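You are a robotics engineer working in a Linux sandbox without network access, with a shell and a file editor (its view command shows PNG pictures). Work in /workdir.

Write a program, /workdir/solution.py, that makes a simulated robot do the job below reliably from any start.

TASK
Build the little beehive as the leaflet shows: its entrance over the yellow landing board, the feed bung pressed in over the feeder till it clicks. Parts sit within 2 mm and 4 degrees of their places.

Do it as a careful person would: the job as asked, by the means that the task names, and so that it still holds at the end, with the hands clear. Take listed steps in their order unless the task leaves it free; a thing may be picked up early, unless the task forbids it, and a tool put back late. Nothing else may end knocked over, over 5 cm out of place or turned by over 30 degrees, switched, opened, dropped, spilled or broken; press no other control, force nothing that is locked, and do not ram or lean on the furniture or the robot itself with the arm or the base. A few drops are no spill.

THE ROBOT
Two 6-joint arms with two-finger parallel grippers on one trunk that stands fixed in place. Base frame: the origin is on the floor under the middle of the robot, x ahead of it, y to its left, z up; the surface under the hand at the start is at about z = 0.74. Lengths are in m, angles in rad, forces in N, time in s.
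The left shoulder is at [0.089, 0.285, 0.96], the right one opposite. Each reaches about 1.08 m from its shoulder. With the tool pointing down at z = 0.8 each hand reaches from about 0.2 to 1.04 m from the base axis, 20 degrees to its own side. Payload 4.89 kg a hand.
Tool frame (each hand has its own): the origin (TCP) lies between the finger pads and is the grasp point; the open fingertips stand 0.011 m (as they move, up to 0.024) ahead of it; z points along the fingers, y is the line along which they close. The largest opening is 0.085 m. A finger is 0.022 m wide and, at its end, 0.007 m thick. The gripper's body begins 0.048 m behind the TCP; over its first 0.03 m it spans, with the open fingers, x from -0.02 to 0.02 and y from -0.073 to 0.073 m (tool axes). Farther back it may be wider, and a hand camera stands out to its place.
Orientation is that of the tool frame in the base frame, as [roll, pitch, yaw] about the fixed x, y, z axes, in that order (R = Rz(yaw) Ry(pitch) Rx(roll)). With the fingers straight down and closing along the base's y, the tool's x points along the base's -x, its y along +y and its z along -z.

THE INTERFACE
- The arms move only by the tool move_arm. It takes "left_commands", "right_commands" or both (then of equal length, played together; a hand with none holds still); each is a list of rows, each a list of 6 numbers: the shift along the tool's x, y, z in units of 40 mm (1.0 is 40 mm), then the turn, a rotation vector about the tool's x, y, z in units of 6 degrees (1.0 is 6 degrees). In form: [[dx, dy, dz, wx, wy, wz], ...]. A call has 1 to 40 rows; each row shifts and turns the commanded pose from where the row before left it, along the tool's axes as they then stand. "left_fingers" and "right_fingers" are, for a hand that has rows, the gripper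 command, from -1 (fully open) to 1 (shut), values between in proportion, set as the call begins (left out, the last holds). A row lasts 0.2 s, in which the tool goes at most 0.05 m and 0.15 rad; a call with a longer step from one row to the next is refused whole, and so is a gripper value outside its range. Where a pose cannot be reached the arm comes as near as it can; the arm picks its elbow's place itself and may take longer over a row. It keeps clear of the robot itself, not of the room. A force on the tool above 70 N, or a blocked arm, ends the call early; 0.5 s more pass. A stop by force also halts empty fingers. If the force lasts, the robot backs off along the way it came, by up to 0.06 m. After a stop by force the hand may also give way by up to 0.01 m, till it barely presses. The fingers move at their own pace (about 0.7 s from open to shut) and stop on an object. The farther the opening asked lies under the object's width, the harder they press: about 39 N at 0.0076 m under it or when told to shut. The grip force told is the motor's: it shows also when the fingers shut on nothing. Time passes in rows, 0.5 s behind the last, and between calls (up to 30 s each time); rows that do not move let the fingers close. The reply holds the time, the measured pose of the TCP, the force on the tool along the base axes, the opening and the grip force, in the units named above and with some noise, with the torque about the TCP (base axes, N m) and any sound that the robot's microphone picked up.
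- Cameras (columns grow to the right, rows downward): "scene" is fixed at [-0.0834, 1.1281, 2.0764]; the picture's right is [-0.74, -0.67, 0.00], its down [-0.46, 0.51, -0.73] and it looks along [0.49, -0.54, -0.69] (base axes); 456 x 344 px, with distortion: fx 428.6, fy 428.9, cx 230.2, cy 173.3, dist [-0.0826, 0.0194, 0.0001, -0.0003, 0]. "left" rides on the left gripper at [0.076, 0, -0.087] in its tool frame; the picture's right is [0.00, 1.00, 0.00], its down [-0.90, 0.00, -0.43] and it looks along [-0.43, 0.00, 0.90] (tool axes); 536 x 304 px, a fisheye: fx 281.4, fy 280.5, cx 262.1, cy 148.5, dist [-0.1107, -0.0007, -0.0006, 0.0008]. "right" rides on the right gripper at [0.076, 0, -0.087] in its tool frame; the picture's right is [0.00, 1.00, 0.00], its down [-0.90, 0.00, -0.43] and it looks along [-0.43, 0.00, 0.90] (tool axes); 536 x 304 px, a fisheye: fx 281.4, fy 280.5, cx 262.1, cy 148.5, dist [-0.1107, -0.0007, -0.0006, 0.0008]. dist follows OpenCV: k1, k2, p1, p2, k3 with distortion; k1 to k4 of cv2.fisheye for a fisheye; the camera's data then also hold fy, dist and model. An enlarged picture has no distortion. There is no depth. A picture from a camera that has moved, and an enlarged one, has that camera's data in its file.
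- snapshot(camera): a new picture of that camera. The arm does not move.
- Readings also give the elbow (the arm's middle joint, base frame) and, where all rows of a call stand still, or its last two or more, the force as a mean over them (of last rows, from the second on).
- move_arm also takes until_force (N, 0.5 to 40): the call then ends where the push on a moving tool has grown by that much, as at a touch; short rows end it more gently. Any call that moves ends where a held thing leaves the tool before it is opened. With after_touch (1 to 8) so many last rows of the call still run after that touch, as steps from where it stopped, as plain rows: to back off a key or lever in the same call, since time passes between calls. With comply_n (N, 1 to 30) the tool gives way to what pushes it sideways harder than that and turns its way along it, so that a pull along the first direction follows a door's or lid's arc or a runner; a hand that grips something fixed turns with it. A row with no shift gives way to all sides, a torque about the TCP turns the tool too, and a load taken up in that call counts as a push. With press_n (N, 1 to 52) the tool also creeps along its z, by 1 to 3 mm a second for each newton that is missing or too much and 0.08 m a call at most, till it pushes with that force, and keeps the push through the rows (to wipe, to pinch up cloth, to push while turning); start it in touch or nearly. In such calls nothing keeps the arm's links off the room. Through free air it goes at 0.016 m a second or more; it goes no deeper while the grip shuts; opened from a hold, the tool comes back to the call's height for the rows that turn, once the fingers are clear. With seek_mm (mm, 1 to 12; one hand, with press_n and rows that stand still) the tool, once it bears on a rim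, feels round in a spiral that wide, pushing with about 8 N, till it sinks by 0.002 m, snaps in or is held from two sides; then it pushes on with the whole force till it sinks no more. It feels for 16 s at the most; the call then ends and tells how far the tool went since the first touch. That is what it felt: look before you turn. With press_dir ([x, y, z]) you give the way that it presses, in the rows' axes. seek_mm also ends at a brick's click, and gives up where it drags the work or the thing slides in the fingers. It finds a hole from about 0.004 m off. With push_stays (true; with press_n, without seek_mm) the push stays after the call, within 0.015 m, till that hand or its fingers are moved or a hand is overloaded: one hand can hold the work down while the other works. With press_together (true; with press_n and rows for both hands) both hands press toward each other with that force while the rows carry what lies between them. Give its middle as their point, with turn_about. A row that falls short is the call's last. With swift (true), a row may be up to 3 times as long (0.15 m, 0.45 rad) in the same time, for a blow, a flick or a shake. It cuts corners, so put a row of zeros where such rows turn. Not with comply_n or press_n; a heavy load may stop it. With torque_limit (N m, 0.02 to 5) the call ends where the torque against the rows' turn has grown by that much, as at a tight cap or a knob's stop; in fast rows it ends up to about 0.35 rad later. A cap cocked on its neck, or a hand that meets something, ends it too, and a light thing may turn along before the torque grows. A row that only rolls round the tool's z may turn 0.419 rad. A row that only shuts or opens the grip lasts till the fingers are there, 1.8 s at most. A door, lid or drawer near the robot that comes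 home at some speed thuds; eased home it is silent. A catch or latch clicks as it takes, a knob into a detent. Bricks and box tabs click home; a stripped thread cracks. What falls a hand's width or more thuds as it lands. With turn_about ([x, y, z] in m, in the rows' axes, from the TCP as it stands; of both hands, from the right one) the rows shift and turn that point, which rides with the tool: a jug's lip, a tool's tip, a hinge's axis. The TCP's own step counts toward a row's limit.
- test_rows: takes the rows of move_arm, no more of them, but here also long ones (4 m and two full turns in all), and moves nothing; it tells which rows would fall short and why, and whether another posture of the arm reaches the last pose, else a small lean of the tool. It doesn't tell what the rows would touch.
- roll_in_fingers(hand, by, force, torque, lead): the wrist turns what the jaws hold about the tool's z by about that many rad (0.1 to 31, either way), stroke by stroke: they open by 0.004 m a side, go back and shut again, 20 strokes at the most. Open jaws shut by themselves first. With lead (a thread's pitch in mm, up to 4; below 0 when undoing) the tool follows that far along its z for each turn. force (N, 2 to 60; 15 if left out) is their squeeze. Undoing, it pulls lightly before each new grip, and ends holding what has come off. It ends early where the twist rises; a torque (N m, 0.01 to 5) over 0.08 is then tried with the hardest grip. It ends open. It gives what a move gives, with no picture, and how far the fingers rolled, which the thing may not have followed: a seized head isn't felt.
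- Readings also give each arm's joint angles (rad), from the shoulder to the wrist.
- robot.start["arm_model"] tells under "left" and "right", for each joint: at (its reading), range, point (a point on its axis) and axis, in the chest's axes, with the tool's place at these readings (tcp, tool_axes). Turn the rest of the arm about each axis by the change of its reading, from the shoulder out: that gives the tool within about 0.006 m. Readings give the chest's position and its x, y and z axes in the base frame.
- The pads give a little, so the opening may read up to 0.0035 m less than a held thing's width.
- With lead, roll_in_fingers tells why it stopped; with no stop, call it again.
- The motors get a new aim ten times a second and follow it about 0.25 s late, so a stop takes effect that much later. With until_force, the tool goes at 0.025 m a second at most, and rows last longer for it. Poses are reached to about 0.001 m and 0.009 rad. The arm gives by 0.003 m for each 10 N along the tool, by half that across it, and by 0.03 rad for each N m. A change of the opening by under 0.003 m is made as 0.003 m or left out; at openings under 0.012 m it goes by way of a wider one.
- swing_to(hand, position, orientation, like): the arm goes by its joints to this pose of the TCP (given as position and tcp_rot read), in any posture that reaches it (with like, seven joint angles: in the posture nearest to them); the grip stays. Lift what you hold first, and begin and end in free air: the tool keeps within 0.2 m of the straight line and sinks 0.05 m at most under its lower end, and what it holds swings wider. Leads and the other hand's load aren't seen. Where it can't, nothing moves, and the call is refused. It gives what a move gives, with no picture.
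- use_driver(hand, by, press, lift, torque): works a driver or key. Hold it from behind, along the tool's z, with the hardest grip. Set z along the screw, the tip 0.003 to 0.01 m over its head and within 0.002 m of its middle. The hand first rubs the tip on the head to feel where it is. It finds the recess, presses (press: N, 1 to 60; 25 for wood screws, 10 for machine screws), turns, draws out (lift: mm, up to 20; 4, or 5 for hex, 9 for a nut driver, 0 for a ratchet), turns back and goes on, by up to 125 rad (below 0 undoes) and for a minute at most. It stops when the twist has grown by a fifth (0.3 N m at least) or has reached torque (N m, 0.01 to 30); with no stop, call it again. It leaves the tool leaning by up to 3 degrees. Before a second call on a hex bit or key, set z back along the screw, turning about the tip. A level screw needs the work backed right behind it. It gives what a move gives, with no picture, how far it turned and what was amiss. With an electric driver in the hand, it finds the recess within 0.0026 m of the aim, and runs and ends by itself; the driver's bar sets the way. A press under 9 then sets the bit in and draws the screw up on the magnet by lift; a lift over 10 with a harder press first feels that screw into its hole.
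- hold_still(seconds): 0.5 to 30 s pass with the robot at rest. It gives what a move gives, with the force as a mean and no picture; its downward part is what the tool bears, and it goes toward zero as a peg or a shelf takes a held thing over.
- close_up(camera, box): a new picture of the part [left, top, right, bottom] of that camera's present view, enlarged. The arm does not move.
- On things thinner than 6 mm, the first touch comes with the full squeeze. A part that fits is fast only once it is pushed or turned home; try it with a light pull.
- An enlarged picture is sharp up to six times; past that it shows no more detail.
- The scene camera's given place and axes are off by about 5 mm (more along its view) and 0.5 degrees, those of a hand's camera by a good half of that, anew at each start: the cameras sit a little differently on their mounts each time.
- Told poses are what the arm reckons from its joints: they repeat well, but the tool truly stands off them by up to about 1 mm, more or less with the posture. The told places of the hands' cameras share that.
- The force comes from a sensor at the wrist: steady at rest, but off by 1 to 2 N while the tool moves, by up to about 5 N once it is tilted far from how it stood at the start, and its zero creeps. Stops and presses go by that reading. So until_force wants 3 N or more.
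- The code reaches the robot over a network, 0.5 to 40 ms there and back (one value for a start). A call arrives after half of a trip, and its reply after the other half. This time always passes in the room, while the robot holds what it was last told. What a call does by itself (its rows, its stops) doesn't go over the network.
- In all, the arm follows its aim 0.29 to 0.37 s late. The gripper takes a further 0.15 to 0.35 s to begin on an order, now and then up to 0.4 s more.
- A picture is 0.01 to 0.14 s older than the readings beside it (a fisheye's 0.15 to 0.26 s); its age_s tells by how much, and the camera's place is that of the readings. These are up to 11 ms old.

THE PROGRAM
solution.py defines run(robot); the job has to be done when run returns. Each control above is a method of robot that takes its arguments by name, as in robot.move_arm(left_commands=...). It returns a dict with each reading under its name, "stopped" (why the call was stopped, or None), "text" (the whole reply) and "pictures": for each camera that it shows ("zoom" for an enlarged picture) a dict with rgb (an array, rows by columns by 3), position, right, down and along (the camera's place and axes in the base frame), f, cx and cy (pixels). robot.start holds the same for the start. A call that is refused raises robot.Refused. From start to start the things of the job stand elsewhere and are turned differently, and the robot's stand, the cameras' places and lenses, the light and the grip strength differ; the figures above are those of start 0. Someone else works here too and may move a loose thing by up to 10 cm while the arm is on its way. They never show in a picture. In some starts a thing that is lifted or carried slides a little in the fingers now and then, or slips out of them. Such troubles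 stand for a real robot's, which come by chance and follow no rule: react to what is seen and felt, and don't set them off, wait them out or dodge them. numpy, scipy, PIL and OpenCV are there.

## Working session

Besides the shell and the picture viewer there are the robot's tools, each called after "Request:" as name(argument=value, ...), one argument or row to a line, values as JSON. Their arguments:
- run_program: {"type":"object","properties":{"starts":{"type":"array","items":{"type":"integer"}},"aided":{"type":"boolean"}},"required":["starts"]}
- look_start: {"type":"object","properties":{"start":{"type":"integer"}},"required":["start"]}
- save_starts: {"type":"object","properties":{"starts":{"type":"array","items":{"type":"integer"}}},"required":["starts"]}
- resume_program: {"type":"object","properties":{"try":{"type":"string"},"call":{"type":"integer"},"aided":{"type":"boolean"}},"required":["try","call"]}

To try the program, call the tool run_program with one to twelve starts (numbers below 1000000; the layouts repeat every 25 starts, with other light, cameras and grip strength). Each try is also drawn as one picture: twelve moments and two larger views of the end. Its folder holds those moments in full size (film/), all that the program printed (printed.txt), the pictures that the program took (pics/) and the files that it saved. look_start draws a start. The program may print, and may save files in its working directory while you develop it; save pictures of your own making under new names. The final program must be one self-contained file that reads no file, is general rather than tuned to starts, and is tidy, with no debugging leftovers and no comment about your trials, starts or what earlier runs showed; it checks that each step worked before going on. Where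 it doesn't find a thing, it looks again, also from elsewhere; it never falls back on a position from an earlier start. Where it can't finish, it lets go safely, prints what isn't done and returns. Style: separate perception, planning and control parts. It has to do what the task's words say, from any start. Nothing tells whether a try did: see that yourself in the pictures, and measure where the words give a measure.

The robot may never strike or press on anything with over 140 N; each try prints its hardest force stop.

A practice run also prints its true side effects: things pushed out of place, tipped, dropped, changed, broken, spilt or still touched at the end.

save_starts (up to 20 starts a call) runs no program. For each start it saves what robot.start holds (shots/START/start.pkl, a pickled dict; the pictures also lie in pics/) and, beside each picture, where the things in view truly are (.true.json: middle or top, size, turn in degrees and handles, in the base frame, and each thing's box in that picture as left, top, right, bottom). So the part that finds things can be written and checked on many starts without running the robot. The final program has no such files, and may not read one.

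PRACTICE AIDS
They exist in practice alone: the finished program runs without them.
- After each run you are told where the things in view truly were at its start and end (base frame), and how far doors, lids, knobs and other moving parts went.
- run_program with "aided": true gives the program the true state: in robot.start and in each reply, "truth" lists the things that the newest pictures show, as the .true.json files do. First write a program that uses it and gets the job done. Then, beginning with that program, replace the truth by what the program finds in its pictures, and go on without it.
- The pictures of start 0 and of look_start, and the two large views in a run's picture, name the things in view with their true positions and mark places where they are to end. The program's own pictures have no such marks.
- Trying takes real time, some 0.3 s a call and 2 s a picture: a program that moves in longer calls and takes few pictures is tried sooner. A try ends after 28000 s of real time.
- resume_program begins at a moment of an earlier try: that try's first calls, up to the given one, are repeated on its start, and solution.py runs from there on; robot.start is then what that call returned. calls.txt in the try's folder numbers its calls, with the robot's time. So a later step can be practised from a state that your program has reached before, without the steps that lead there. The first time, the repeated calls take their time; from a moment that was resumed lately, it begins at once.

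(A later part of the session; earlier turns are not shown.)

```bash
cd /workdir; cat src/32_scene.py
```

```text
# ======================================================================================
# Perception: where everything is
# ======================================================================================

WORK_AREA = np.array([0.54, -0.68]), np.array([1.2, 0.68])
BACK_AREA = np.array([0.9, -0.5]), np.array([1.18, 0.5])
TABLE_RIM, WALL_BEYOND_TABLE = 0.035, 0.1
PLAIN_MATCH, GOOD_MATCH, FAIR_MATCH, POOR_MATCH = 0.26, 0.22, 0.135, 0.1


class Thing:
    """A part or an obstacle. A part is `loose` until it is `built` into the hive. A `lost` thing has to be
    looked for; `misses` counts how often that was so, and `trail` is where it was last known to be.
    A `faint` one was seen only badly and from afar."""

    def __init__(self, kind, place=None):
        self.kind, self.shape, self.pose = kind, copy.copy(kind.shape), place
        self.built, self.lost, self.faint = False, place is None, False
        self.misses, self.trail = 0, None

    def lose(self):
        self.lost, self.misses = True, self.misses + 1
        self.trail = self.pose if self.trail is None else self.trail

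    @property
    def least_match(self):
        """The match that confirms it where it is expected. A thing that keeps getting lost just shows badly."""
        return max(FAIR_MATCH - 0.02 * self.misses, 0.08)

    @property
    def loose(self):
        return bool(self.kind.grips) and not self.built


def match(shape, place, views):
    """How well the pictures show the shape at this pose; GOOD_MATCH or more where they do."""
    return edge_quality(shape, place, views) * np.sqrt(colour_match(shape, place, views))


def is_there(shape, place, views, least):
    """Whether close pictures show a thing at a pose where it is expected, with at least that match.
    What glare and deep shade do to its colours and edges is forgiven."""
    edges = max(edge_quality(shape, place, views, spread * MM) for spread in (0.5, 1.3))
    return edges * np.sqrt(max(colour_match(shape, place, views), 0.25)) > least


def fit_resting(kind, shape, start, views, leeway=STANDING):
    """Fits a part that rests on the table or on something. One that doesn't stand upright may also lean."""
    spin = 0.001 if kind.turns == ROUND else 1
    if leans(start):
        hinge = unit(np.cross(UP, start[:3, 2]))
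        axes = np.c_[hinge, np.cross(UP, hinge), UP]
        return fit_pose(shape, start, views, leeway_of((7, 7, 5), (12, 5 * spin, 8)), axes=axes)
    return fit_pose(shape, start, views, leeway * [1, 1, 1, 1, 1, spin], start[:3, 3])


def fit_askew(kind, shape, start, views):
    """Fits a part of which it isn't known what it rests on."""
    spin = 0.01 if kind.turns == ROUND else 5
    return fit_pose(shape, start, views, leeway_of((5, 5, 6), (7, 7, spin)), axes=start[:3, :3])


def plainest(shape, places, views):
    """The match and the pose of the first of the places, unless a later one shows clearly better."""
    best = (-np.inf, None)
    for place in places:
        quality = match(shape, place, views)
        if quality > 1.07 * best[0] + 0.025:
            best = (quality, place)
    return best


def refit(kind, shape, start, views):
    """Fits a resting part near where it was or else a little way off. Returns the match and the pose."""
    places = [fit_resting(kind, shape, start, views, leeway) for leeway in (STANDING_NEAR, STANDING)]
    return plainest(shape, places, views)


def half_turned(shape, place):
    """The pose turned half way round about the upright through the shape's middle, or its origin if it stands."""
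    pivot = apply(place, shape.centre) if leans(place) else place[:3, 3]
    return nudged(place, np.array([0, 0, 0, 0, 0, np.pi]), pivot)


def fits_near(kind, shape, guess, views):
    """Matches and poses of a resting part fitted near the guess, also turned half way round if that matters."""
    starts = [guess, half_turned(shape, guess)] if kind.turns == 1 else [guess]
    places = [fit_resting(kind, shape, start, views) for start in starts if views]
    return [(match(shape, place, views), place) for place in places]


def fits_tipped(shape, upright, views):
    """Matches and poses of a board or a frame that has tipped about its foot, by any angle."""
    axes, fits = rot_z(np.arctan2(-upright[0, 1], upright[1, 1])), []
    heights = {0.011, max(0.011, height_over_table(shape, upright) - 0.011)}
    for lean, slid, height in itertools.product(np.arange(-108, 109, 12) * DEG, (-0.012, 0.012), heights):
        start = pose(upright[:3, 3] + slid * axes[:, 0], axes @ rot_y(lean))
        start = shifted(start, (height - height_over_table(shape, start)) * UP)
        place = fit_pose(shape, start, views, leeway_of((14, 8, 13), (2, 7, 4)), axes=axes)
        fits.append((match(shape, place, views), place))
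    return fits


def stands_in(rack, shape, place):
    return (tilt_of(place) < 10 * DEG and gap(RACK, rack.pose, shape, place) < MM
            and height_over_table(shape, place) < 12 * MM)


def clearest(views, shape, place, count=3):
    """The views that show most of the shape, and from the most nearly above."""
    corners = apply(place, shape.corners)
    ranked = sorted(views, key=lambda view: view.slant(corners.mean(0)) - view.sees(corners, skip=shape).mean())
    return [view for view in ranked[:count] if view.sees(corners, skip=shape).any()]


def calibrate_cameras(views):
    """Learns how the hands' cameras sit and how they see the table, from pictures of the whole table."""
    for hand in HANDS:
        own = [view for view in views if view.hand == hand]
        locate_camera(own)
        own[0].source.table_tone = table_tone(own)
    overlay, standing = Overlay(views, *WORK_AREA), []
    for kind in (HIVE_BODY, HIVE_ROOF, CROWN_BOARD, HIVE_FLOOR, FRAME_RACK):
        shape = FULL_RACK if kind is FRAME_RACK else kind.shape
        guesses = overlay.candidates(shape, kind.rests[0], np.arange(0, 360 / kind.turns, 5) * DEG, 6)
        free = [guess for guess in guesses if all(gap(shape, guess, *other) > -0.01 for other in standing)]
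        standing += [[shape, guess] for guess in free[:1]]
    aim_cameras(standing, views)


class Scene:
    """The things on the table as last seen, the table's outline and the wall on the right."""

    def __init__(self):
        self.things = []
        self.table = None
        self.wall_y = -np.inf

    def of(self, kind):
        return [thing for thing in self.things if thing.kind is kind]

    @property
    def known(self):
        return [thing for thing in self.things if thing.built or not thing.lost]

    def veil(self, views, without=()):
        """Tells the views what may hide something in them."""
        for view in views:
            view.hidden = view.hidden[:1] + [(thing.shape, thing.pose) for thing in self.known if thing not in without]
        return views

    @property
    def missing(self):
        return [thing for thing in self.things if thing.lost and thing.kind.grips]

    def is_free(self, shape, place, overlap=4 * MM):
        return all(gap(shape, place, other.shape, other.pose, 0) > -overlap
                   for other in self.known if other.shape is not shape)

    def fallen(self, shape, place):
        """Where the shape lands if it drops straight down."""
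        while height_over_table(shape, place) > MM and self.is_free(shape, shifted(place, -MM * UP), 0.8 * MM):
            place = shifted(place, -MM * UP)
        return place

    def guesses(self, kind, shape, overlay, rest, count):
        """Free poses at which the overlay shows something like the shape, lying like `rest`:
        up to `count` over the table and up to two beyond what is known of it."""
        turns = 1 if leans(rest) else kind.turns
        yaws = np.arange(0, 1 if turns == ROUND else 360 / turns, 5) * DEG
        found = overlay.candidates(shape, rest, yaws, 15 * count)
        for side, most in ((True, count), (False, 2)):
            free = (place for place in found if self.over_table(shape, place) == side and self.is_free(shape, place))
            yield from itertools.islice(free, most)

    def search(self, kind, shape, overlay, rests, count=4):
        """How well the overlay's views show the shape at the best pose, and that pose. For each way to rest,
        about `count` likely places are tried. What seems to be beyond the table counts half."""
        best = (0.0, None)
        for rest in rests:
            for guess in self.guesses(kind, shape, overlay, rest, count):
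                for quality, place in fits_near(kind, shape, guess, clearest(overlay.views, shape, guess)):
                    best = max(best, (quality if self.over_table(shape, place) else quality / 2, place), key=first)
                if best[0] > 1.5 * GOOD_MATCH:
                    break
        return best

    def find_fallen(self, thing, views):
        """Searches close pictures for a thing that may have landed on anything near its trail."""
        kind, shape = thing.kind, thing.shape
        middle, straight_down = apply(thing.trail, shape.centre)[:2], self.fallen(shape, thing.trail)
        starts = [shifted(thing.trail, [x, y, 0]) for x, y in itertools.product((-0.02, 0, 0.02), repeat=2)]
        heights = {0} | {round(height_over_table(shape, self.fallen(shape, start)) / (2 * MM)) * 2 * MM
                         for start in starts if self.is_free(shape, start)}
        overlay = Overlay(self.veil(views), middle - 0.12, middle + 0.12, masked=False)
        guesses = [straight_down]
        for height, rest in itertools.product(heights, kind.rests + kind.tumbles):
            guesses += self.guesses(kind, shape, overlay, lying(shape, rest[:3, :3], height), 2)
        fits = [fit for guess in guesses for fit in fits_near(kind, shape, guess, views)]
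        if kind.tips and max(fits, key=first)[0] < 1.5 * GOOD_MATCH:
            fits += fits_tipped(shape, straight_down, views)
        fits.sort(key=first, reverse=True)
        places = [place for _, place in fits if self.is_free(shape, place, 8 * MM)][:3]
        askew = [fit_askew(kind, shape, place, views) for place in places]
        quality, place = plainest(shape, places[:1] + askew, views)
        dbg(f'  fallen {kind.name} heights', np.round(sorted(heights), 3), np.round(sorted(q for q, _ in fits)[-6:], 2)) #DEBUG
        if place is not None: dbg_fit(f'fallen h{height_over_table(shape, place) / MM:.0f} tilt {tilt_of(place) / DEG:.0f}', thing, place, views, quality) #DEBUG
        if quality > thing.least_match + 0.08:
            thing.pose, thing.lost = place, False

    def update(self, thing, views, reach=0.0):
        """Fits a resting thing anew, and looks for it up to `reach` from there. Tells whether it was found."""
        quality, place = refit(thing.kind, thing.shape, thing.pose, self.veil(views))
        if reach and quality < 1.5 * GOOD_MATCH:
            middle = apply(thing.pose, thing.shape.centre)[:2]
            overlay = Overlay(self.veil(views, [thing]), middle - reach, middle + reach)
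            other, elsewhere = self.search(thing.kind, thing.shape, overlay, thing.kind.rests)
            if other > 1.15 * quality:
                quality, place = other, min(thing.kind.alike(elsewhere), key=lambda p: turn_between(p, thing.pose))
        dbg_fit('update', thing, place, views, quality) #DEBUG
        if quality > thing.least_match:
            self.shift(thing, place)
        return quality > thing.least_match

    def shift(self, thing, place):
        """Takes the thing's new pose over, also for what is built together with it."""
        change = place @ inverse(thing.pose)
        for other in self.things:
            if other is thing or (other.built and thing.built):
                other.pose = change @ other.pose

    def take_stock(self, views):
        """Finds the things in pictures of the whole table. Tells whether that worked."""
        self.things, self.table = [], None
        calibrate_cameras(self.veil(views))
        overlay = Overlay(views, *WORK_AREA)
        self.things = [Thing(kind) for kind in (HIVE_BODY, HIVE_ROOF, CROWN_BOARD, HIVE_FLOOR)]
        for thing in self.things:
            self.locate(thing, overlay, count=2)
        self.veil(views)
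        quality, rack = self.search(FRAME_RACK, FULL_RACK, overlay, FRAME_RACK.rests)
        if quality < FAIR_MATCH:
            self.things = []
            return False
        self.things.append(Thing(FRAME_RACK, rack))
        self.things += [Thing(kind, rack @ pose([x * MM, 0, RACK_BED * MM])) for kind, x in RACK_SLOTS]
        self.table = self._table_outline(overlay)
        for kind in (FONDANT_FEEDER, MESH_SCREEN, FEED_BUNG, CELL_PLUG, ENTRANCE_SLIDE, BUNG_BLOCK):
            self.things.append(Thing(kind))
            self.locate(self.things[-1], overlay, count=3 if kind is ENTRANCE_SLIDE else 6)
        feet = Overlay(views, *BACK_AREA, 0.23).candidates(LEAFLET_FOOT, np.eye(4), np.arange(-20, 21, 2) * DEG, 6)
        self.things += [Thing(LEAFLET_STAND, foot) for foot in feet if self.is_free(LEAFLET, foot)][:1]
        self.table = self._table_outline(overlay)
        self.wall_y = self.table[:, 0, 1].min() - WALL_BEYOND_TABLE
        return True

    def locate(self, thing, overlay, better_than=FAIR_MATCH, count=4):
        """Searches the overlay for a thing that stands by itself or, once it has been missed, lies anyhow."""
        self.veil(overlay.views)
        rests = thing.kind.rests + (thing.kind.tumbles if thing.misses else [])
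        quality, place = self.search(thing.kind, thing.shape, overlay, rests, count)
        dbg(f'  locate {thing.kind.name} q{quality:.2f} (needs {better_than:.2f})', None if place is None else place[:3, 3].round(3)) #DEBUG
        if quality > better_than:
            thing.pose, thing.lost, thing.built, thing.faint = place, False, False, quality < PLAIN_MATCH

    def revise(self, views):
        """Checks the things against new pictures of the whole table, and searches for those that have moved."""
        floor, rack = self.of(HIVE_FLOOR)[0], self.of(FRAME_RACK)[0]
        if floor.built:
            self._revise_group(floor, [thing for thing in self.things if thing.built], views)
        self._revise_group(rack, [thing for thing in self.known if stands_in(rack, thing.shape, thing.pose)], views)
        needed = {}
        for thing in self.known:
            if thing.kind not in (LEAFLET_STAND, FRAME_RACK) and (thing.lost or not thing.built):
                best_views = clearest(self.veil(views), thing.shape, thing.pose)
                quality, place = refit(thing.kind, thing.shape, thing.pose, best_views)
                if quality < GOOD_MATCH:
                    needed[thing] = GOOD_MATCH + quality / 2
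                elif not thing.built:
                    thing.pose = place
        needed.update({thing: FAIR_MATCH for thing in self.things if thing not in self.known})
        overlay = Overlay(self.veil(views, needed), *WORK_AREA)
        for thing, quality in needed.items():
            self.locate(thing, overlay, quality)
        for thing in self.known:
            thing.lost = False

    def _revise_group(self, base, members, views):
        """Finds things anew that move together with their base."""
        whole = joined([(thing.shape, (inverse(base.pose) @ thing.pose)[:3, 3] / MM) for thing in members])
        everything, self.things = self.things, [thing for thing in self.things if thing not in members]
        quality, place = refit(base.kind, whole, base.pose, clearest(self.veil(views), whole, base.pose))
        if quality < GOOD_MATCH:
            other, elsewhere = self.search(base.kind, whole, Overlay(views, *WORK_AREA), [np.eye(4)])
            quality, place = (other, elsewhere) if other > 1.3 * quality else (quality, place)
        self.things, base.lost = everything, False
        dbg(f'  group {base.kind.name} q{quality:.2f} moved', ((place - base.pose)[:3, 3] / MM).round(1)) #DEBUG
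        if quality > 0.8 * GOOD_MATCH:
            change = place @ inverse(base.pose)
            for thing in members:
                thing.pose = change @ thing.pose

    def _table_outline(self, overlay):
        """The convex outline of the things and of the bare top around them."""
        bare = cv2.GaussianBlur(overlay.colour(0, "table"), (0, 0), 1.5) > 115
        bare = cv2.morphologyEx(bare.astype(np.uint8), cv2.MORPH_OPEN, np.ones((7, 7)))
        corners = np.vstack([apply(thing.pose, thing.shape.corners)[:, :2] for thing in self.known])
        among = np.zeros_like(bare)
        cv2.fillConvexPoly(among, cv2.convexHull(np.ascontiguousarray(overlay.cells_of(corners)[:, ::-1])), 1)
        _, labels = cv2.connectedComponents(bare)
        top = np.isin(labels, labels[(cv2.dilate(among, np.ones((1, 41))) & bare) > 0])
        return cv2.convexHull(np.vstack([corners, overlay.points_of(np.argwhere(top))]).astype(np.float32))

    def within_table(self, point):
        """How far the point is inside the table's outline."""
        return cv2.pointPolygonTest(self.table, (float(point[0]), float(point[1])), True)

    def over_table(self, shape, place):
        return self.table is None or self.within_table(apply(place, shape.centre)) > -TABLE_RIM

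    def on_table(self, shape, place, margin):
        return all(self.within_table(corner) > margin for corner in apply(place, shape.corners))
```

```bash
cd /workdir; cat src/10_geometry.py src/40_kinematics.py; sed -n 1,150p src/20_shape.py
```

```text
"""Builds the little beehive of the leaflet with two arms.

The file has five parts: geometry, models of the parts, perception, planning and control.
Poses are 4x4 matrices in the base frame. The hive's frame has x along its long side towards the
feeder, y from the entrance to the back and z up.
"""
import collections
import contextlib
import copy
import dataclasses
import functools
import itertools

import cv2
import numpy as np
from scipy.spatial.transform import Rotation

# ======================================================================================
# Geometry
# ======================================================================================

MM = 0.001
DEG = np.pi / 180
X, Y, Z = (1, 0, 0), (0, 1, 0), (0, 0, 1)
UP = np.array(Z, float)
TOOL_DOWN = np.diag([-1.0, 1.0, -1.0])
TABLE_Z = 0.74
HANDS = ("left", "right")


def first(pair):
    return pair[0]


def unit(v):
    return np.asarray(v, float) / np.linalg.norm(v)


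def wrap(angle, period=2 * np.pi):
    return (angle + period / 2) % period - period / 2


def rot(vector):
    return cv2.Rodrigues(np.asarray(vector, float))[0]


def rot_x(angle):
    return rot([angle, 0, 0])


def rot_y(angle):
    return rot([0, angle, 0])


def rot_z(angle):
    return rot([0, 0, angle])


def rot_vector(matrix):
    return Rotation.from_matrix(matrix).as_rotvec()


def pose(position=(0, 0, 0), rotation=None):
    result = np.eye(4)
    result[:3, 3] = position
    if rotation is not None:
        result[:3, :3] = rotation
    return result


def flat_pose(x, y, yaw, z=TABLE_Z):
    return pose([x, y, z], rot_z(yaw))


def inverse(t):
    return np.linalg.inv(t)


def apply(t, points):
    return np.asarray(points, float) @ t[:3, :3].T + t[:3, 3]


def shifted(t, shift):
    """The pose moved along the base axes."""
    return pose(t[:3, 3] + shift, t[:3, :3])


def nudged(t, change, pivot=None):
    """The pose shifted by change[:3] and turned by change[3:] about the pivot, in outer axes."""
    pivot = t[:3, 3] if pivot is None else pivot
    turn = rot(change[3:])
    return pose(pivot + turn @ (t[:3, 3] - pivot) + change[:3], turn @ t[:3, :3])


def yaw_of(t):
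    return np.arctan2(t[1, 0], t[0, 0])


def tilt_of(t):
    return np.arccos(np.clip(t[2, 2], -1, 1))


def leans(t):
    """Whether the pose is neither upright nor upside down."""
    return abs(t[2, 2]) < np.cos(10 * DEG)


def turn_between(a, b):
    return np.linalg.norm(rot_vector(a[:3, :3].T @ b[:3, :3]))


def distance(a, b):
    return np.linalg.norm(a[:3, 3] - b[:3, 3])


def blend(a, b, share):
    turn = rot_vector(a[:3, :3].T @ b[:3, :3])
    return pose(a[:3, 3] + share * (b[:3, 3] - a[:3, 3]), a[:3, :3] @ rot(share * turn))


def box_corners(low, high):
    return np.array(list(itertools.product(*zip(low, high))))


def rays_hit_boxes(starts, ends, low, high):
    """Which of the segments from starts to ends pass through any of the boxes."""
    way = np.broadcast_to(ends, starts.shape) - starts
    way = np.where(np.abs(way) < 1e-9, 1e-9, way)
    enter, leave = 0.0, 1.0
    for k in range(3):
        a, b = ((side[:, k, None] - starts[:, k]) / way[:, k] for side in (low, high))
        enter, leave = np.maximum(enter, np.minimum(a, b)), np.minimum(leave, np.maximum(a, b))
    return (enter < leave).any(0)


# ======================================================================================
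# Planning: reach, clearance, grips and paths
# ======================================================================================

SIDE = {"left": 1, "right": -1}
ARM_SPAN = 0.817
WRIST_ROLL_RANGE = 3.0


def other_hand(hand):
    return HANDS[1 - HANDS.index(hand)]


def arm_base(hand):
    return np.array([0.06, SIDE[hand] * 0.42, 0.96])


def arm_posture(hand, tool):
    """For a tool pose: the distance from shoulder to wrist, the wrist's swing and roll, and where
    the wrist's housings are."""
    side, along = SIDE[hand], tool[:3, 2]
    base = arm_base(hand)
    centre = tool[:3, 3] - 0.242 * along - base
    heading = np.arctan2(centre[1], centre[0]) + side * np.arcsin(min(1, 0.134 / np.hypot(*centre[:2])))
    ahead, across = np.array([np.cos(heading), np.sin(heading), 0]), np.array([-np.sin(heading), np.cos(heading), 0])
    link = unit(np.cross(along, across))
    wrist = centre - 0.1 * link
    swing = np.arccos(np.clip(-side * along @ across, -1, 1))
    roll = -side * np.arctan2(np.cross(-link, tool[:3, 0]) @ along, -link @ tool[:3, 0])
    housings = base + np.array([wrist, wrist + side * 0.13 * across])
    return np.hypot(wrist @ ahead, wrist[2]), swing, roll, housings


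def strain(hand, tool):
    """0 for an easy pose of the arm, growing towards its limits, infinite beyond them."""
    span, swing, roll, housings = arm_posture(hand, tool)
    if (span > ARM_SPAN - 0.003 or span < 0.25 or abs(swing - np.pi / 2) > 1.1 or abs(roll) > WRIST_ROLL_RANGE
            or housings[:, 2].min() < TABLE_Z + 0.1):
        return np.inf
    return (max(0, span - 0.76) / 0.04) ** 2 + (max(0, abs(roll) - 2.4) / 0.5) ** 2 + (swing - np.pi / 2) ** 2


def glide(hand, start, end, step=0.04, turn_step=0.12):
    """Poses along the straight line, rolling the way round that the wrist's range allows."""
    twist = 0.0
    rolls = np.unwrap([arm_posture(hand, blend(start, end, s))[2] for s in np.linspace(0, 1, 9)])
    if abs(rolls[-1]) > np.pi and abs(rolls[-1] - rolls[0]) > 0.3:
        twist = SIDE[hand] * np.sign(rolls[-1]) * 2 * np.pi
    probe = [blend(start, end, s) @ pose(rotation=rot_z(s * twist)) for s in np.linspace(0, 1, 13)]
    turn = 12 * max(turn_between(a, b) for a, b in zip(probe, probe[1:]))
    count = max(1, int(np.ceil(max(distance(start, end) / step, turn / turn_step))))
    return [blend(start, end, s) @ pose(rotation=rot_z(s * twist)) for s in np.arange(1, count + 1) / count]


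def reach_to(hand, points):
    """The level distance from the arm's base to each point."""
    return np.linalg.norm((points - arm_base(hand))[..., :2], axis=-1)


def inward(hand, point):
    """The level direction from the point to the arm's base."""
    return unit((arm_base(hand) - point) * [1, 1, 0])


def looking_at(target, length, heading, tilt):
    """The tool pose at which the hand's camera looks at the target from that far, tilted from straight down."""
    axes = rot_z(heading) @ rot_y(-tilt) @ TOOL_DOWN @ rot_z(90 * DEG)
    return pose(np.asarray(target) - length * axes[:, 2], axes) @ inverse(CAMERA_IN_TOOL)


def backed(tool, length):
    """The tool pose drawn back along the fingers."""
    return tool @ pose([0, 0, -length])


# ======================================================================================
# Models of the parts
# ======================================================================================


class Shape:
    """A part made of boxes (x0, x1, y0, y1, z0, z1, material) and upright cylinders
    (x, y, radius, z0, z1, material), with round holes (x, y, radius, z0, z1). All in mm."""

    def __init__(self, boxes=(), cylinders=(), holes=(), spacing=3.0):
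        self.boxes = list(boxes)
        self.cylinders = [(np.array(c[:5]) * MM, c[5]) for c in cylinders]
        self.holes = [np.array(h) * MM for h in holes]
        self.box_low = np.array([b[0:6:2] for b in boxes], float).reshape(-1, 3) * MM
        self.box_high = np.array([b[1:6:2] for b in boxes], float).reshape(-1, 3) * MM
        self.box_material = [b[6] for b in boxes]
        lows, highs = list(self.box_low), list(self.box_high)
        for (x, y, r, z0, z1), _ in self.cylinders:
            for a, b in ((0.96, 0.25), (0.25, 0.96), (0.82, 0.55), (0.55, 0.82)):
                lows.append([x - a * r, y - b * r, z0])
                highs.append([x + a * r, y + b * r, z1])
        self.low, self.high = np.array(lows), np.array(highs)
        self.corners = box_corners(self.low.min(0), self.high.max(0))
        self.centre = self.corners.mean(0)
        self.radius = np.linalg.norm(self.corners[0] - self.centre)
        self.spacing = spacing * MM

    def material_at(self, points):
        """The material at each point, '' in the air. Later boxes lie over earlier ones."""
        result = np.full(len(points), "", dtype="U8")
        for low, high, material in zip(self.box_low, self.box_high, self.box_material):
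            result[((points > low) & (points < high)).all(1)] = material
        for (x, y, r, z0, z1), material in self.cylinders + [(h, "") for h in self.holes]:
            within = np.hypot(points[:, 0] - x, points[:, 1] - y) < r
            result[within & (points[:, 2] > z0) & (points[:, 2] < z1)] = material
        return result

    def _rims(self):
        """Points along all edges of the boxes, cylinders and holes, with the tangent and two directions across it."""
        axes = np.eye(3)
        for (low, high), k in itertools.product(zip(self.box_low, self.box_high), range(3)):
            i, j = (k + 1) % 3, (k + 2) % 3
            count = int((high[k] - low[k]) / self.spacing)
            along = low[k] + (np.arange(count) + 0.5) * (high[k] - low[k]) / max(count, 1)
            for a, b, t in itertools.product((low[i], high[i]), (low[j], high[j]), along):
                yield a * axes[i] + b * axes[j] + t * axes[k], axes[k], axes[i], axes[j]
        for x, y, r, z0, z1 in [c for c, _ in self.cylinders] + self.holes:
            angles = np.linspace(0, 2 * np.pi, max(16, int(4 * np.pi * r / self.spacing)), endpoint=False)
            for z, angle in itertools.product((z0, z1), angles):
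                out = np.array([np.cos(angle), np.sin(angle), 0])
                yield np.array([x, y, z]) + r * out, np.cross(UP, out), out, UP

    def edges(self):
        """Points and tangents along the creases and the borders between colours."""
        points, tangents, firsts, seconds = map(np.array, zip(*self._rims()))
        around = np.array([self.material_at(points + 0.05 * MM * (a * firsts + b * seconds))
                           for a, b in ((1, 1), (1, -1), (-1, -1), (-1, 1))])
        solid = around != ""
        flush = (solid.sum(0) == 2) & (solid[0] != solid[2])
        one_colour = ((around == np.sort(around, axis=0)[-1]) | ~solid).all(0)
        keep = np.flatnonzero(solid.any(0) & ~solid.all(0) & ~(flush & one_colour))
        grain = np.where(np.abs(tangents[keep]) > 0.999, 0.8 * self.spacing, 0.3 * MM)
        keys = np.c_[np.round(points[keep] / grain), np.round(tangents[keep])]
        keep = keep[np.sort(np.unique(keys, axis=0, return_index=True)[1])]
        return points[keep], tangents[keep]

    def skin(self):
        """Points spread over the faces, with their normals and materials."""
        points, normals = [], []
        for (low, high), k, sign in itertools.product(zip(self.box_low, self.box_high), range(3), (-1, 1)):
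            counts = np.maximum(1, ((high - low) / (2.5 * self.spacing)).astype(int))
            ticks = [low[i] + (np.arange(counts[i]) + 0.5) * (high[i] - low[i]) / counts[i] for i in range(3)]
            ticks[k] = [high[k] if sign > 0 else low[k]]
            points += itertools.product(*ticks)
            normals += [sign * np.eye(3)[k]] * (len(points) - len(normals))
        for ((x, y, r, z0, z1), _), angle in itertools.product(self.cylinders, np.arange(12) * np.pi / 6):
            out = np.array([np.cos(angle), np.sin(angle), 0])
            for share, z, normal in ((0.6, z1, UP), (0.6, z0, -UP), (1.0, (z0 + z1) / 2, out)):
                points.append(np.array([x, y, z]) + share * r * out)
                normals.append(normal)
        points, normals = np.array(points), np.array(normals)
        materials = self.material_at(points - 0.05 * MM * normals)
        keep = (materials != "") & (self.material_at(points + 0.05 * MM * normals) == "")
        return points[keep], normals[keep], materials[keep]

    def patches(self, eye):
        """Points on the faces that are seen from the eye, and their materials."""
        points, normals, materials = self.skin
        sight = eye - points
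        seen = (sight * normals).sum(1) > 0.3 * np.linalg.norm(sight, axis=1)
        seen[seen] = ~self.hides(points[seen], eye, -0.15 * MM)
        return points[seen], materials[seen]

    def outline(self, eye):
        """Edge points and their tangents that are seen from the eye, all in the part's frame."""
        points, tangents = [self.edges[0]], [self.edges[1]]
        for (x, y, r, z0, z1), _ in self.cylinders:
            away = np.hypot(eye[0] - x, eye[1] - y)
            if away > 1.5 * r:
                heights = np.arange(z0 + 1.5 * MM, z1 - MM, 1.5 * MM)
                for side in (-1, 1):
                    angle = np.arctan2(eye[1] - y, eye[0] - x) + side * np.arccos(r / away)
                    rim = np.array([x + r * np.cos(angle), y + r * np.sin(angle), 0])
                    points.append(rim + np.outer(heights, UP))
                    tangents.append(np.tile(UP, (len(heights), 1)))
        points, tangents = np.vstack(points), np.vstack(tangents)
        seen = ~self.hides(points, eye, -0.15 * MM)
        return points[seen], tangents[seen]

    def hides(self, points, eye, margin=0.0):
        return rays_hit_boxes(points, eye, self.low - margin, self.high + margin)


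def gap(a, place_a, b, place_b, enough=0.05):
    """About how far two shapes are apart, below 0 where they overlap. Only exact up to `enough`."""
    relative = inverse(place_a) @ place_b
    corners = apply(relative, b.corners)
    apart = np.maximum(corners.min(0) - a.high, a.low - corners.max(0)).max(1)
    near = apart < enough
    if not near.any():
        return apart.min()
    turn = relative[:3, :3]
    axes = np.vstack([np.eye(3), turn.T, np.cross(np.eye(3)[:, None], turn.T).reshape(9, 3)])
    lengths = np.linalg.norm(axes, axis=1)
    axes = (axes[lengths > 1e-3] / lengths[lengths > 1e-3, None]).T
    middle_a, middle_b = (a.low + a.high)[near] / 2 @ axes, apply(relative, (b.low + b.high) / 2) @ axes
    half_a, half_b = (a.high - a.low)[near] / 2 @ np.abs(axes), (b.high - b.low) / 2 @ np.abs(turn.T @ axes)
    return (np.abs(middle_a[:, None] - middle_b) - half_a[:, None] - half_b).max(2).min()


def height_over_table(shape, place):
    """How far the shape's lowest point is over the table."""
    upward = place[2, :3]
    return np.minimum(shape.low * upward, shape.high * upward).sum(1).min() + place[2, 3] - TABLE_Z


def joined(parts):
    """One shape from the boxes of several; parts lists each shape with its offset in mm."""
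    return Shape([(b[0] + x, b[1] + x, b[2] + y, b[3] + y, b[4] + z, b[5] + z, b[6])
                  for shape, (x, y, z) in parts for b in shape.boxes])


def mirrored(boxes, axis):
    """The boxes together with their mirror images along the axis."""
    images = [b[:2 * axis] + (-b[2 * axis + 1], -b[2 * axis]) + b[2 * axis + 2:] for b in boxes]
    return list(boxes) + images
```

```bash
cd /workdir; cat dev/pl2.py dev/load.py dev/debug.py dev/ed.py; cat runs/025_start59/log.txt | tail -50; cat runs/025_start59/printed.txt | tail -20
```

```text
from pl import *
# planning for fallen things, offline
for s in map(int,sys.argv[1:]):
    sc=scene_of(s); P=Planner(sc); fl=sc.of(HIVE_FLOOR)[0]
    P.site=P.choose_site()
    for th in P.in_the_way(): sc.things.remove(th)
    fl.pose=P.site; fl.built=True; out=[]
    rng=np.random.default_rng(s)
    for st in STEPS:
        c=[t for t in sc.of(st.kind) if t.loose]
        if not c: continue
        th=c[0]; goals=st.goals(sc.of(st.host)[0].pose); p0=th.pose
        cases=[]
        if st.kind in (FEED_BUNG,CELL_PLUG):
            for k in range(3):
                while True:
                    p=flat_pose(*(p0[:2,3]+rng.normal(size=2)*0.03),rng.uniform(0,6.28))@st.kind.tumbles[0]
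                    if sc.is_free(th.shape,p,0): break
                cases.append(('lie',p))
        if st.kind in (WAX_FRAME,DIVISION_BOARD) and st.seat[0]>0:
            for sg in (1,-1):
                if st.kind is WAX_FRAME:
                    q=sc.fallen(th.shape,shifted(nudged(p0,np.r_[0,0,0,p0[:3,1]*sg*np.pi/2]),0.1*UP+sg*0.01*p0[:3,0])); cases.append((f'flat{height_over_table(th.shape,q)/MM:.0f}',q))
                q=p0
                for a in range(1,50):
                    q2=nudged(shifted(p0,15*MM*UP+sg*8*MM*p0[:3,0]),np.r_[0,0,0,p0[:3,1]*sg*a*DEG])
                    if not all(gap(th.shape,q2,o.shape,o.pose)>0 for o in sc.known if o is not th and o.kind is not FRAME_RACK): cases.append((f'lean{a}',q)); break
                    q=q2
        for tag,p in cases:
            th.pose=p; t0=time.time(); m=P.transfer(th,goals,st); r='direct '+desc(m,th) if m else None
            if not m:
                h=P.hand_over(th,goals,st)
                if h: r='over '+desc(h[0],th)+f' w{h[0].grip.width/MM:.0f}'
            if not r:
                a=P.set_aside(th,lambda:P.transfer(th,goals,st)); r='stage '+desc(a,th) if a else f'FAIL({len(P.pickups(th))})'
            out.append(f'{st.kind.name[:4]} {tag} {r} look{len(P.lookouts(th)[1])} {time.time()-t0:.0f}s')
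        th.pose=p0
        if st.kind is WAX_FRAME:
            m=P.transfer(th,goals,st); out.append('frame '+(desc(m,th)+f' z{m.grip.tool[2,3]/MM:.0f}' if m else 'none'))
        th.pose=goals[0]; th.built=True
    print(s,*out,sep=' | ',flush=True)
import glob, pickle, json, sys, os
_src=''.join(open(f).read() for f in sorted(glob.glob('/workdir/src/*.py'))+['/workdir/dev/debug.py'])
exec(compile(_src,'solution','exec'),globals())
def overlay(view,items,scale=1,col=(0,255,0)):
    im=np.ascontiguousarray(np.clip(view.rgb*(110/view.rgb.mean()),0,255).astype(np.uint8))
    if scale!=1: im=cv2.resize(im,None,fx=scale,fy=scale,interpolation=cv2.INTER_CUBIC)
    for shape,place in items:
        p,_=shape.outline(apply(inverse(place),view.eye))
        p=apply(place,p); p=p[view.sees(p,skip=shape)]
        for q in (view.project(p)+0.5)*scale-0.5:
            cv2.circle(im,(int(q[0]*16),int(q[1]*16)),12,col,-1,cv2.LINE_AA,4)
    return im
def tile(ims,cols,out='/tmp/a.png'):
    h=max(i.shape[0] for i in ims); w=max(i.shape[1] for i in ims)
    W=np.zeros((h*((len(ims)+cols-1)//cols),w*cols,3),np.uint8)
    for k,i in enumerate(ims): W[(k//cols)*h:(k//cols)*h+i.shape[0],(k%cols)*w:(k%cols)*w+i.shape[1]]=i
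    cv2.imwrite(out,W[:,:,::-1])
def getview(run,name,cal=None):
    cal=cal or pickle.load(open(f'/workdir/runs/{run}/cal.pkl','rb'))
    z=pickle.load(open(f'/workdir/runs/{run}/{name}.pkl','rb'))
    c=Camera(); c.mount=cal[z['hand']]; v=View(z,c,z['hand'],pose(z['position'],np.array([z['right'],z['down'],z['along']]).T)@inverse(CAMERA_IN_TOOL),0.085); v.hidden=[]; v.truth=z.get('truth'); v.z=z
    return v,cal.get(name.rsplit('_',1)[0])
def ortho(v,T,axis,val,ra,rb,k=4,tick=10,gain=None):
    ia,ib=[i for i in range(3) if i!=axis]
    A,B=np.meshgrid(np.arange(ra[0],ra[1],1/k),np.arange(rb[1],rb[0],-1/k))
    P=np.zeros(A.shape+(3,)); P[...,ia]=A; P[...,ib]=B; P[...,axis]=val
    im=cv2.remap(v.rgb,v.project(apply(T,P*MM)).astype(np.float32),None,cv2.INTER_CUBIC)
    im=np.clip(im*(gain or 120/v.rgb.mean()),0,255).astype(np.uint8); o=im.copy()
    for a in range(int(np.ceil(ra[0]/tick))*tick,ra[1],tick):
        x=int((a-ra[0])*k); cv2.line(o,(x,0),(x,9999),(0,255,255),1); 
    for b in range(int(np.ceil(rb[0]/tick))*tick,rb[1],tick):
        y=int((rb[1]-b)*k); cv2.line(o,(0,y),(9999,y),(0,255,255),1)
    im=cv2.addWeighted(im,0.8,o,0.2,0)
    for a in range(int(np.ceil(ra[0]/tick))*tick,ra[1],tick): cv2.putText(im,str(a),(int((a-ra[0])*k)-8,12),0,0.35,(255,255,255),1)
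    for b in range(int(np.ceil(rb[0]/tick))*tick,rb[1],tick): cv2.putText(im,str(b),(2,int((rb[1]-b)*k)+4),0,0.35,(255,255,255),1)
    return im
def unraw(d,mounts):
    v=View.__new__(View); v.__dict__.update(d); v.source=mounts[d['hand']]; v._gradients=(None,None); v.told=v.tool@CAMERA_IN_TOOL
    v.hidden=[(hand_shape(v.opening,False),v.tool)] if v.hand else []
    return v
def all_truth(start):
    d={}
    for c in ('scene','left','right'):
        for t in json.load(open(f'/workdir/shots/{start%25}/pics/000_{c}.true.json'))['things']: d[(t['name'],tuple(t['centre']))]=t
    return list(d.values())
KINDS={k.name:k for k in list(globals().values()) if isinstance(k,Kind)}
class _Boxes(Shape):
    def __init__(s,low,high): s.low,s.high=low,high
def getfit(run,n):
    d=pickle.load(open(glob.glob(f'/workdir/runs/{run}*/f{n:03d}.pkl')[0],'rb'))
    c=Camera(); c.mount=d['mount']; c.table_tone=d['tone']
    if 'jpg' in d: d['rgb']=cv2.imdecode(d['jpg'],1)
    v=View.__new__(View); v.truth=d.get('truth'); v.__dict__.update({k:d[k] for k in 'told focal middle model dist rgb hand tool opening'.split()}); v.source=c; v._gradients=(None,None)
    v.hidden=[(_Boxes(l,h),p) for b,l,h,p in d['hidden']]
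    return v,KINDS[d['kind']],d['before'],d['after']
def getsurvey(run,n,fresh=False):
    d=pickle.load(open(glob.glob(f'/workdir/runs/{run}*/survey{n}.pkl')[0],'rb'))
    cams={h:Camera() for h in HANDS}
    if not fresh:
        for h in HANDS: cams[h].mount,cams[h].table_tone=d['cams'][h]
    vs=[unraw(x,cams) for x in d['views']]
    sc=Scene(); sc.table=d['table']
    for n_,p,b,l in d['things']:
        t=Thing(KINDS[n_],p); t.built,t.lost=b,l; sc.things.append(t)
    if sc.table is not None: sc.wall_y=sc.table[:,0,1].min()-WALL_BEYOND_TABLE
    return vs,sc
def getviews(run,n):
    """all the views of a fit, and its record"""
    v,kind,before,after=getfit(run,n)
    d=pickle.load(open(glob.glob(f'/workdir/runs/{run}*/f{n:03d}.pkl')[0],'rb')); vs=[v]
    for m in d.get('more',[]):
        w=View.__new__(View); w.__dict__.update({k:m[k] for k in 'told focal middle model dist hand tool opening'.split()}); w.rgb=cv2.imdecode(m['jpg'],1); w.source=v.source; w._gradients=(None,None)
        w.hidden=[(hand_shape(w.opening,False),w.tool)]+v.hidden[1:]; vs.append(w)
    return vs,kind,before,after,d

# ---- debugging (dev builds only)
import os, pickle, time
_D={'n':0,'t0':time.time(),'robot':None,'truth':[],'seen':{}}
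def dbg(*a):
    if _D['robot'] is None: return print(*a,flush=True)
    with open('log.txt','a') as f: print(*a,file=f)
class _Proxy:
    def __init__(s,r): s._r=r; s.start=r.start; s.Refused=r.Refused
    def __getattr__(s,n):
        def call(**k):
            o=getattr(s._r,n)(**k)
            if o.get('truth') and n in ('snapshot','close_up'):
                t=o['truth']; _D['truth']=t['things'] if isinstance(t,dict) and 'things' in t else t
            if o.get('heard'): dbg('  SOUND',repr(o['heard']),o.get('clock'))
            return o
        return call
def dbg_start(robot):
    _D['robot']=robot; return _Proxy(robot)
def _overlay(view,items):
    im=np.ascontiguousarray(np.clip(view.rgb*(110/view.rgb.mean()),0,255).astype(np.uint8))
    k=2 if im.shape[0]<400 else 1
    im=cv2.resize(im,None,fx=k,fy=k,interpolation=cv2.INTER_CUBIC)
    for shape,place in items:
        p,_=shape.outline(apply(inverse(place),view.eye)); p=apply(place,p); p=p[view.sees(p,skip=shape)]
        for q in (view.project(p)+0.5)*k-0.5: cv2.circle(im,(int(q[0]*16),int(q[1]*16)),12,(0,255,0),-1,cv2.LINE_AA,4)
    return im
_NAMES={'floor':'hive floor','body':'hive body','feeder':'fondant feeder','roof':'hive roof','rack':'frame rack'}
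def _true_error(thing,place,R):
    try:
        ts=[t for t in _D['truth'] if t['name']==_NAMES.get(thing.kind.name,thing.kind.name)]
        if not ts: return ''
        c=apply(place,thing.shape.centre); t=min(ts,key=lambda t:np.linalg.norm(t['centre']-c))
        return f" | err{(R.T@(c-t['centre'])/MM).round(1)} yaw {wrap(yaw_of(place)-t['yaw']*DEG,2*np.pi/thing.kind.turns)/DEG:.1f} tilt {t.get('tilt')}"
    except Exception as e: return repr(e)
def dbg_fit(tag,thing,place,views,quality,tool=None,hold=None):
    if _D['robot'] is None: return
    _D['n']+=1; R=np.eye(3) if tool is None else tool[:3,:3]; c=thing.shape.centre
    d=R.T@(apply(place,c)-apply(thing.pose,c))/MM; r=R.T@rot_vector(place[:3,:3]@thing.pose[:3,:3].T)/DEG
    dbg(f"  #{_D['n']} {tag} {thing.kind.name} q{quality:.2f} d{d.round(1)} r{r.round(1)}"+_true_error(thing,place,R))
    cv2.imwrite(f"f{_D['n']:03d}.jpg",_overlay(views[0],[(thing.shape,place)])[:,:,::-1])
    v=views[0]
    pickle.dump(dict(told=v.told,focal=v.focal,middle=v.middle,model=v.model,dist=v.dist,jpg=cv2.imencode('.png',v.rgb)[1],hand=v.hand,tool=v.tool,opening=v.opening,mount=v.source.mount,tone=v.source.table_tone,truth=_D['truth'],
        tag=tag,hold=hold and dict(bias=hold.bias,width=hold.grip.width,in_hand=hold.in_hand),more=[dict(told=w.told,focal=w.focal,middle=w.middle,model=w.model,dist=w.dist,jpg=cv2.imencode('.png',w.rgb)[1],hand=w.hand,tool=w.tool,opening=w.opening) for w in views[1:]],
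        kind=thing.kind.name,before=thing.pose,after=place,hidden=[(s.boxes,s.low,s.high,p) for s,p in v.hidden if s is not thing.shape]),open(f"f{_D['n']:03d}.pkl",'wb'))
def dbg_call(arms,chunk,options):
    s=arms.state
    with open('moves.txt','a') as f:
        for h in chunk: print(s['clock'],h,len(chunk[h])-1,options,s[h+'_position'],'F',s[h+'_force'],s[h+'_ft_torque'],'w',s[h+'_opening'],s[h+'_grasp_force'],(s['stopped'] or '')[:110],s.get('heard') or '',file=f)
def dbg_scene(b):
    dbg('cams',*[np.r_[c.mount[:3,3]/MM,rot_vector(c.mount[:3,:3])/DEG].round(1) for c in b.arms.cameras.values()],len(b.scene.things),f"wall {b.scene.wall_y:.2f} real {time.time()-_D['t0']:.0f}")
_survey=Skills.survey
def _saving_survey(self):
    vs=_survey(self); _D['s']=_D.get('s',0)+1
    pickle.dump(dict(views=[{k:getattr(v,k) for k in 'focal middle model dist rgb hand tool opening'.split()} for v in vs],
        cams={h:(c.mount,c.table_tone) for h,c in self.arms.cameras.items()},things=[(t.kind.name,t.pose,t.built,t.lost) for t in self.scene.things],table=self.scene.table,site=self.planner.site),open(f"survey{_D['s']}.pkl",'wb'))
    return vs
Skills.survey=_saving_survey
def sub(f,a,b):
    f='/workdir/src/'+f
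    s=open(f).read(); assert s.count(a)==1,(f,a,s.count(a)); open(f,'w').write(s.replace(a,b))
def between(f,a,b,new):
    """replace from the start of a up to (not including) b"""
    f='/workdir/src/'+f
    s=open(f).read(); assert s.count(a)==1,(f,a,s.count(a)); i=s.index(a); j=s.index(b,i+1) if b else len(s)
    open(f,'w').write(s[:i]+new+s[j:])
  #68 held 0.16 0.38+ 0.38 cell plug q0.38 d[-1.1 -1.3  1.4] r[ 0.   4.1 -0.1] | err[-1.6  0.6  1.2] yaw 5.4 tilt 69
  #69 held 0.38+ 0.38 0.39 cell plug q0.38 d[ 0.1  0.  -0.1] r[-0.  0. -0.] | err[-0.9 -0.2  0.1] yaw -12.3 tilt 45
  #70 taker cell plug q0.81 d[-0.5 -0.2 -0.5] r[ 0.1  0.3 -0.3] | err[-0.2  0.4  0.2] yaw -12.6 tilt 45
MISHAP the fingers met something on their way to the cell plug 810.7
  #71 held 0.32 0.38+ 0.39 cell plug q0.38 d[-0.6 -0.3  1.5] r[ 0.   2.6 -0.1] | err[-2.5  0.4  2.6] yaw 2.4 tilt 65
STEP cell plug right tilt 30 cost 4.0 t=830.0
  #72 update cell plug q0.16 d[-0.9  1.4 -2.2] r[-8.  -3.8 11.4] | err[-4.1  2.9 -2.8] yaw 11.6 tilt 91
MISHAP the cell plug has moved 839.6
STEP cell plug right tilt 30 cost 4.6 t=839.6
  #73 update cell plug q0.15 d[ 2.2  0.8 -5.7] r[-5.2 -4.  -9.5] | err[-1.9  3.7 -8.4] yaw 2.0 tilt 91
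  #74 held 0.06 0.10 0.18+ cell plug q0.18 d[ 0.2  1.2 -7.7] r[ -1.1 -16.1   0.5] | err[1.6 0.4 1.8] yaw 1.4 tilt 91
  #75 held 0.14 0.16 0.22+ cell plug q0.22 d[ 2.1 -0.2 -7. ] r[-0.1 -7.  -0. ] | err[ 3.8 -0.2 -4.8] yaw 2.4 tilt 57
  #76 update crown board q0.51 d[-0.1  1.1  0.1] r[ 0.  -0.   0.5] | err[0.3 0.4 0.4] yaw 0.7 tilt 0
  lowered: over 16.0 of 19, off [ 0.7 -0.6] F [ 0.1 -0.7  0.5]
  #77 held 0.22+ 0.22 0.18 cell plug q0.22 d[-0.2 -0.2  0.2] r[ 0.  0. -0.] | err[ 3.5 -0.2 -4.6] yaw 8.5 tilt 66
  #78 update crown board q0.58 d[ 0.2 -0.2  0. ] r[ 0. -0. -0.] | err[0.4 0.2 0.5] yaw 0.6 tilt 0
  lowered: over 15.5 of 19, off [-0.3 -0.5] F [-0.8 -0.5 -0.1]
  #79 held 0.20+ 0.19 0.17 cell plug q0.20 d[-0.2 -0.1  0. ] r[-0.  0. -0.] | err[ 3.3  0.  -4.4] yaw 10.5 tilt 68
  #80 update crown board q0.57 d[-0.1 -0.1  0.1] r[ 0.  -0.  -0.1] | err[0.3 0.1 0.5] yaw 0.6 tilt 0
  lowered: over 15.2 of 19, off [-0.4 -1.5] F [-0.3  0.1  1.5]
  #81 held 0.20+ 0.18 0.17 cell plug q0.20 d[-0.3 -0.2  0.1] r[ 0.  -0.1  0.1] | err[ 3.7 -0.8 -4.3] yaw 10.4 tilt 68
  #82 update crown board q0.59 d[-0.   0.1  0. ] r[ 0. -0.  0.] | err[0.3 0.2 0.6] yaw 0.6 tilt 0
  lowered: over 14.3 of 19, off [0.5 0.8] F [-1.3 -0.7  2. ]
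  #83 held 0.23+ 0.20 0.20 cell plug q0.23 d[-0.2  0.1  0.1] r[-0.2  0.   0. ] | err[ 2.8 -0.  -3.8] yaw 12.5 tilt 71
  #84 update crown board q0.57 d[0.  0.1 0.1] r[ 0.  -0.   0.1] | err[0.3 0.3 0.6] yaw 0.6 tilt 0
  lowered: over 14.3 of 19, off [ 0.7 -1.3] F [-0.2 -0.4  1.7]
  #85 held 0.21+ 0.18 0.19 cell plug q0.21 d[-0.3  0.  -0.1] r[ 0.2 -0.1  0.1] | err[ 3.  -0.7 -4.5] yaw 12.4 tilt 71
  #86 update crown board q0.59 d[ 0.1 -0.   0. ] r[ 0.  -0.  -0.1] | err[0.4 0.3 0.6] yaw 0.6 tilt 0
  lowered: over 14.4 of 19, off [-1.6  0.6] F [-0.3 -0.5  1.5]
  #87 held 0.21+ 0.22 0.20 cell plug q0.21 d[-0.   0.2 -0.2] r[0.2 0.1 0. ] | err[ 3.2  0.1 -4.2] yaw 12.4 tilt 71
  #88 update crown board q0.56 d[-0.1 -0.2  0. ] r[ 0. -0.  0.] | err[0.3 0.1 0.7] yaw 0.6 tilt 0
  lowered: over 14.3 of 19, off [ 0.2 -2.3] F [-0.5 -0.6  1.7]
  #89 held 0.23+ 0.21 0.20 cell plug q0.23 d[-0.2  0.1  0. ] r[0.2 0.  0. ] | err[ 2.8 -0.5 -4.1] yaw 11.4 tilt 71
  #90 update crown board q0.57 d[0.1 0.  0. ] r[ 0.  -0.   0.1] | err[0.5 0.2 0.7] yaw 0.6 tilt 0
  lowered: over 13.9 of 19, off [-0.9  2.6] F [-1.  -0.3  1.8]
  #91 held 0.21+ 0.19 0.19 cell plug q0.21 d[ 0.1 -0.   0. ] r[ 0.4 -0.2  0.1] | err[ 3.  -0.1 -3.7] yaw 11.3 tilt 71
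  #92 update crown board q0.59 d[0.  0.1 0. ] r[ 0.  -0.  -0.1] | err[0.5 0.3 0.7] yaw 0.6 tilt 0
  lowered: over 14.1 of 19, off [-2.5 -0.7] F [-0.5 -0.3  1.2]
  #93 held 0.21+ 0.19 0.19 cell plug q0.21 d[-0.1 -0.1  0. ] r[ 0.1  0.  -0. ] | err[ 3.5 -0.4 -4.5] yaw 11.2 tilt 71
  #94 update crown board q0.59 d[ 0.2 -0.1  0. ] r[ 0. -0.  0.] | err[0.6 0.3 0.8] yaw 0.6 tilt 0
  lowered: over 14.2 of 19, off [2.2 0.4] F [-0.4  0.1  1.5]
MISHAP the cell plug doesn't go in 965.4
  #95 held 0.16+ 0.18 0.20 cell plug q0.16 d[ 0.4 -0.8 -0.2] r[-0.5 -0.1 -0. ] | err[ 3.3 -0.3 -4.7] yaw -2.4 tilt 121
MISHAP there is no clear path for the right hand 982.5
MISHAP there is no clear path for the right hand 986.8
MISHAP there is no clear path for the right hand 991.0
MISHAP there is no clear path for the right hand 995.0
MISHAP there is no clear path for the right hand 999.0
MISHAP there is no clear path for the right hand 1003.0
MISHAP there is no clear path for the right hand 1006.9
Trying again, as the fingers missed the cell plug
Trying again, as the cell plug is not where it was
Trying again, as the fingers met something on their way to the cell plug
Trying again, as the cell plug has moved
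Trying again, as the cell plug doesn't go in
Trying again, as there is no clear path for the right hand
Trying again, as there is no clear path for the right hand
Trying again, as there is no clear path for the right hand
Trying again, as there is no clear path for the right hand
Trying again, as there is no clear path for the right hand
Trying again, as there is no clear path for the right hand
Trying again, as there is no clear path for the right hand
Giving up, as there is no clear path for the right hand. Not done: fitting the cell plug, fitting the roof
```

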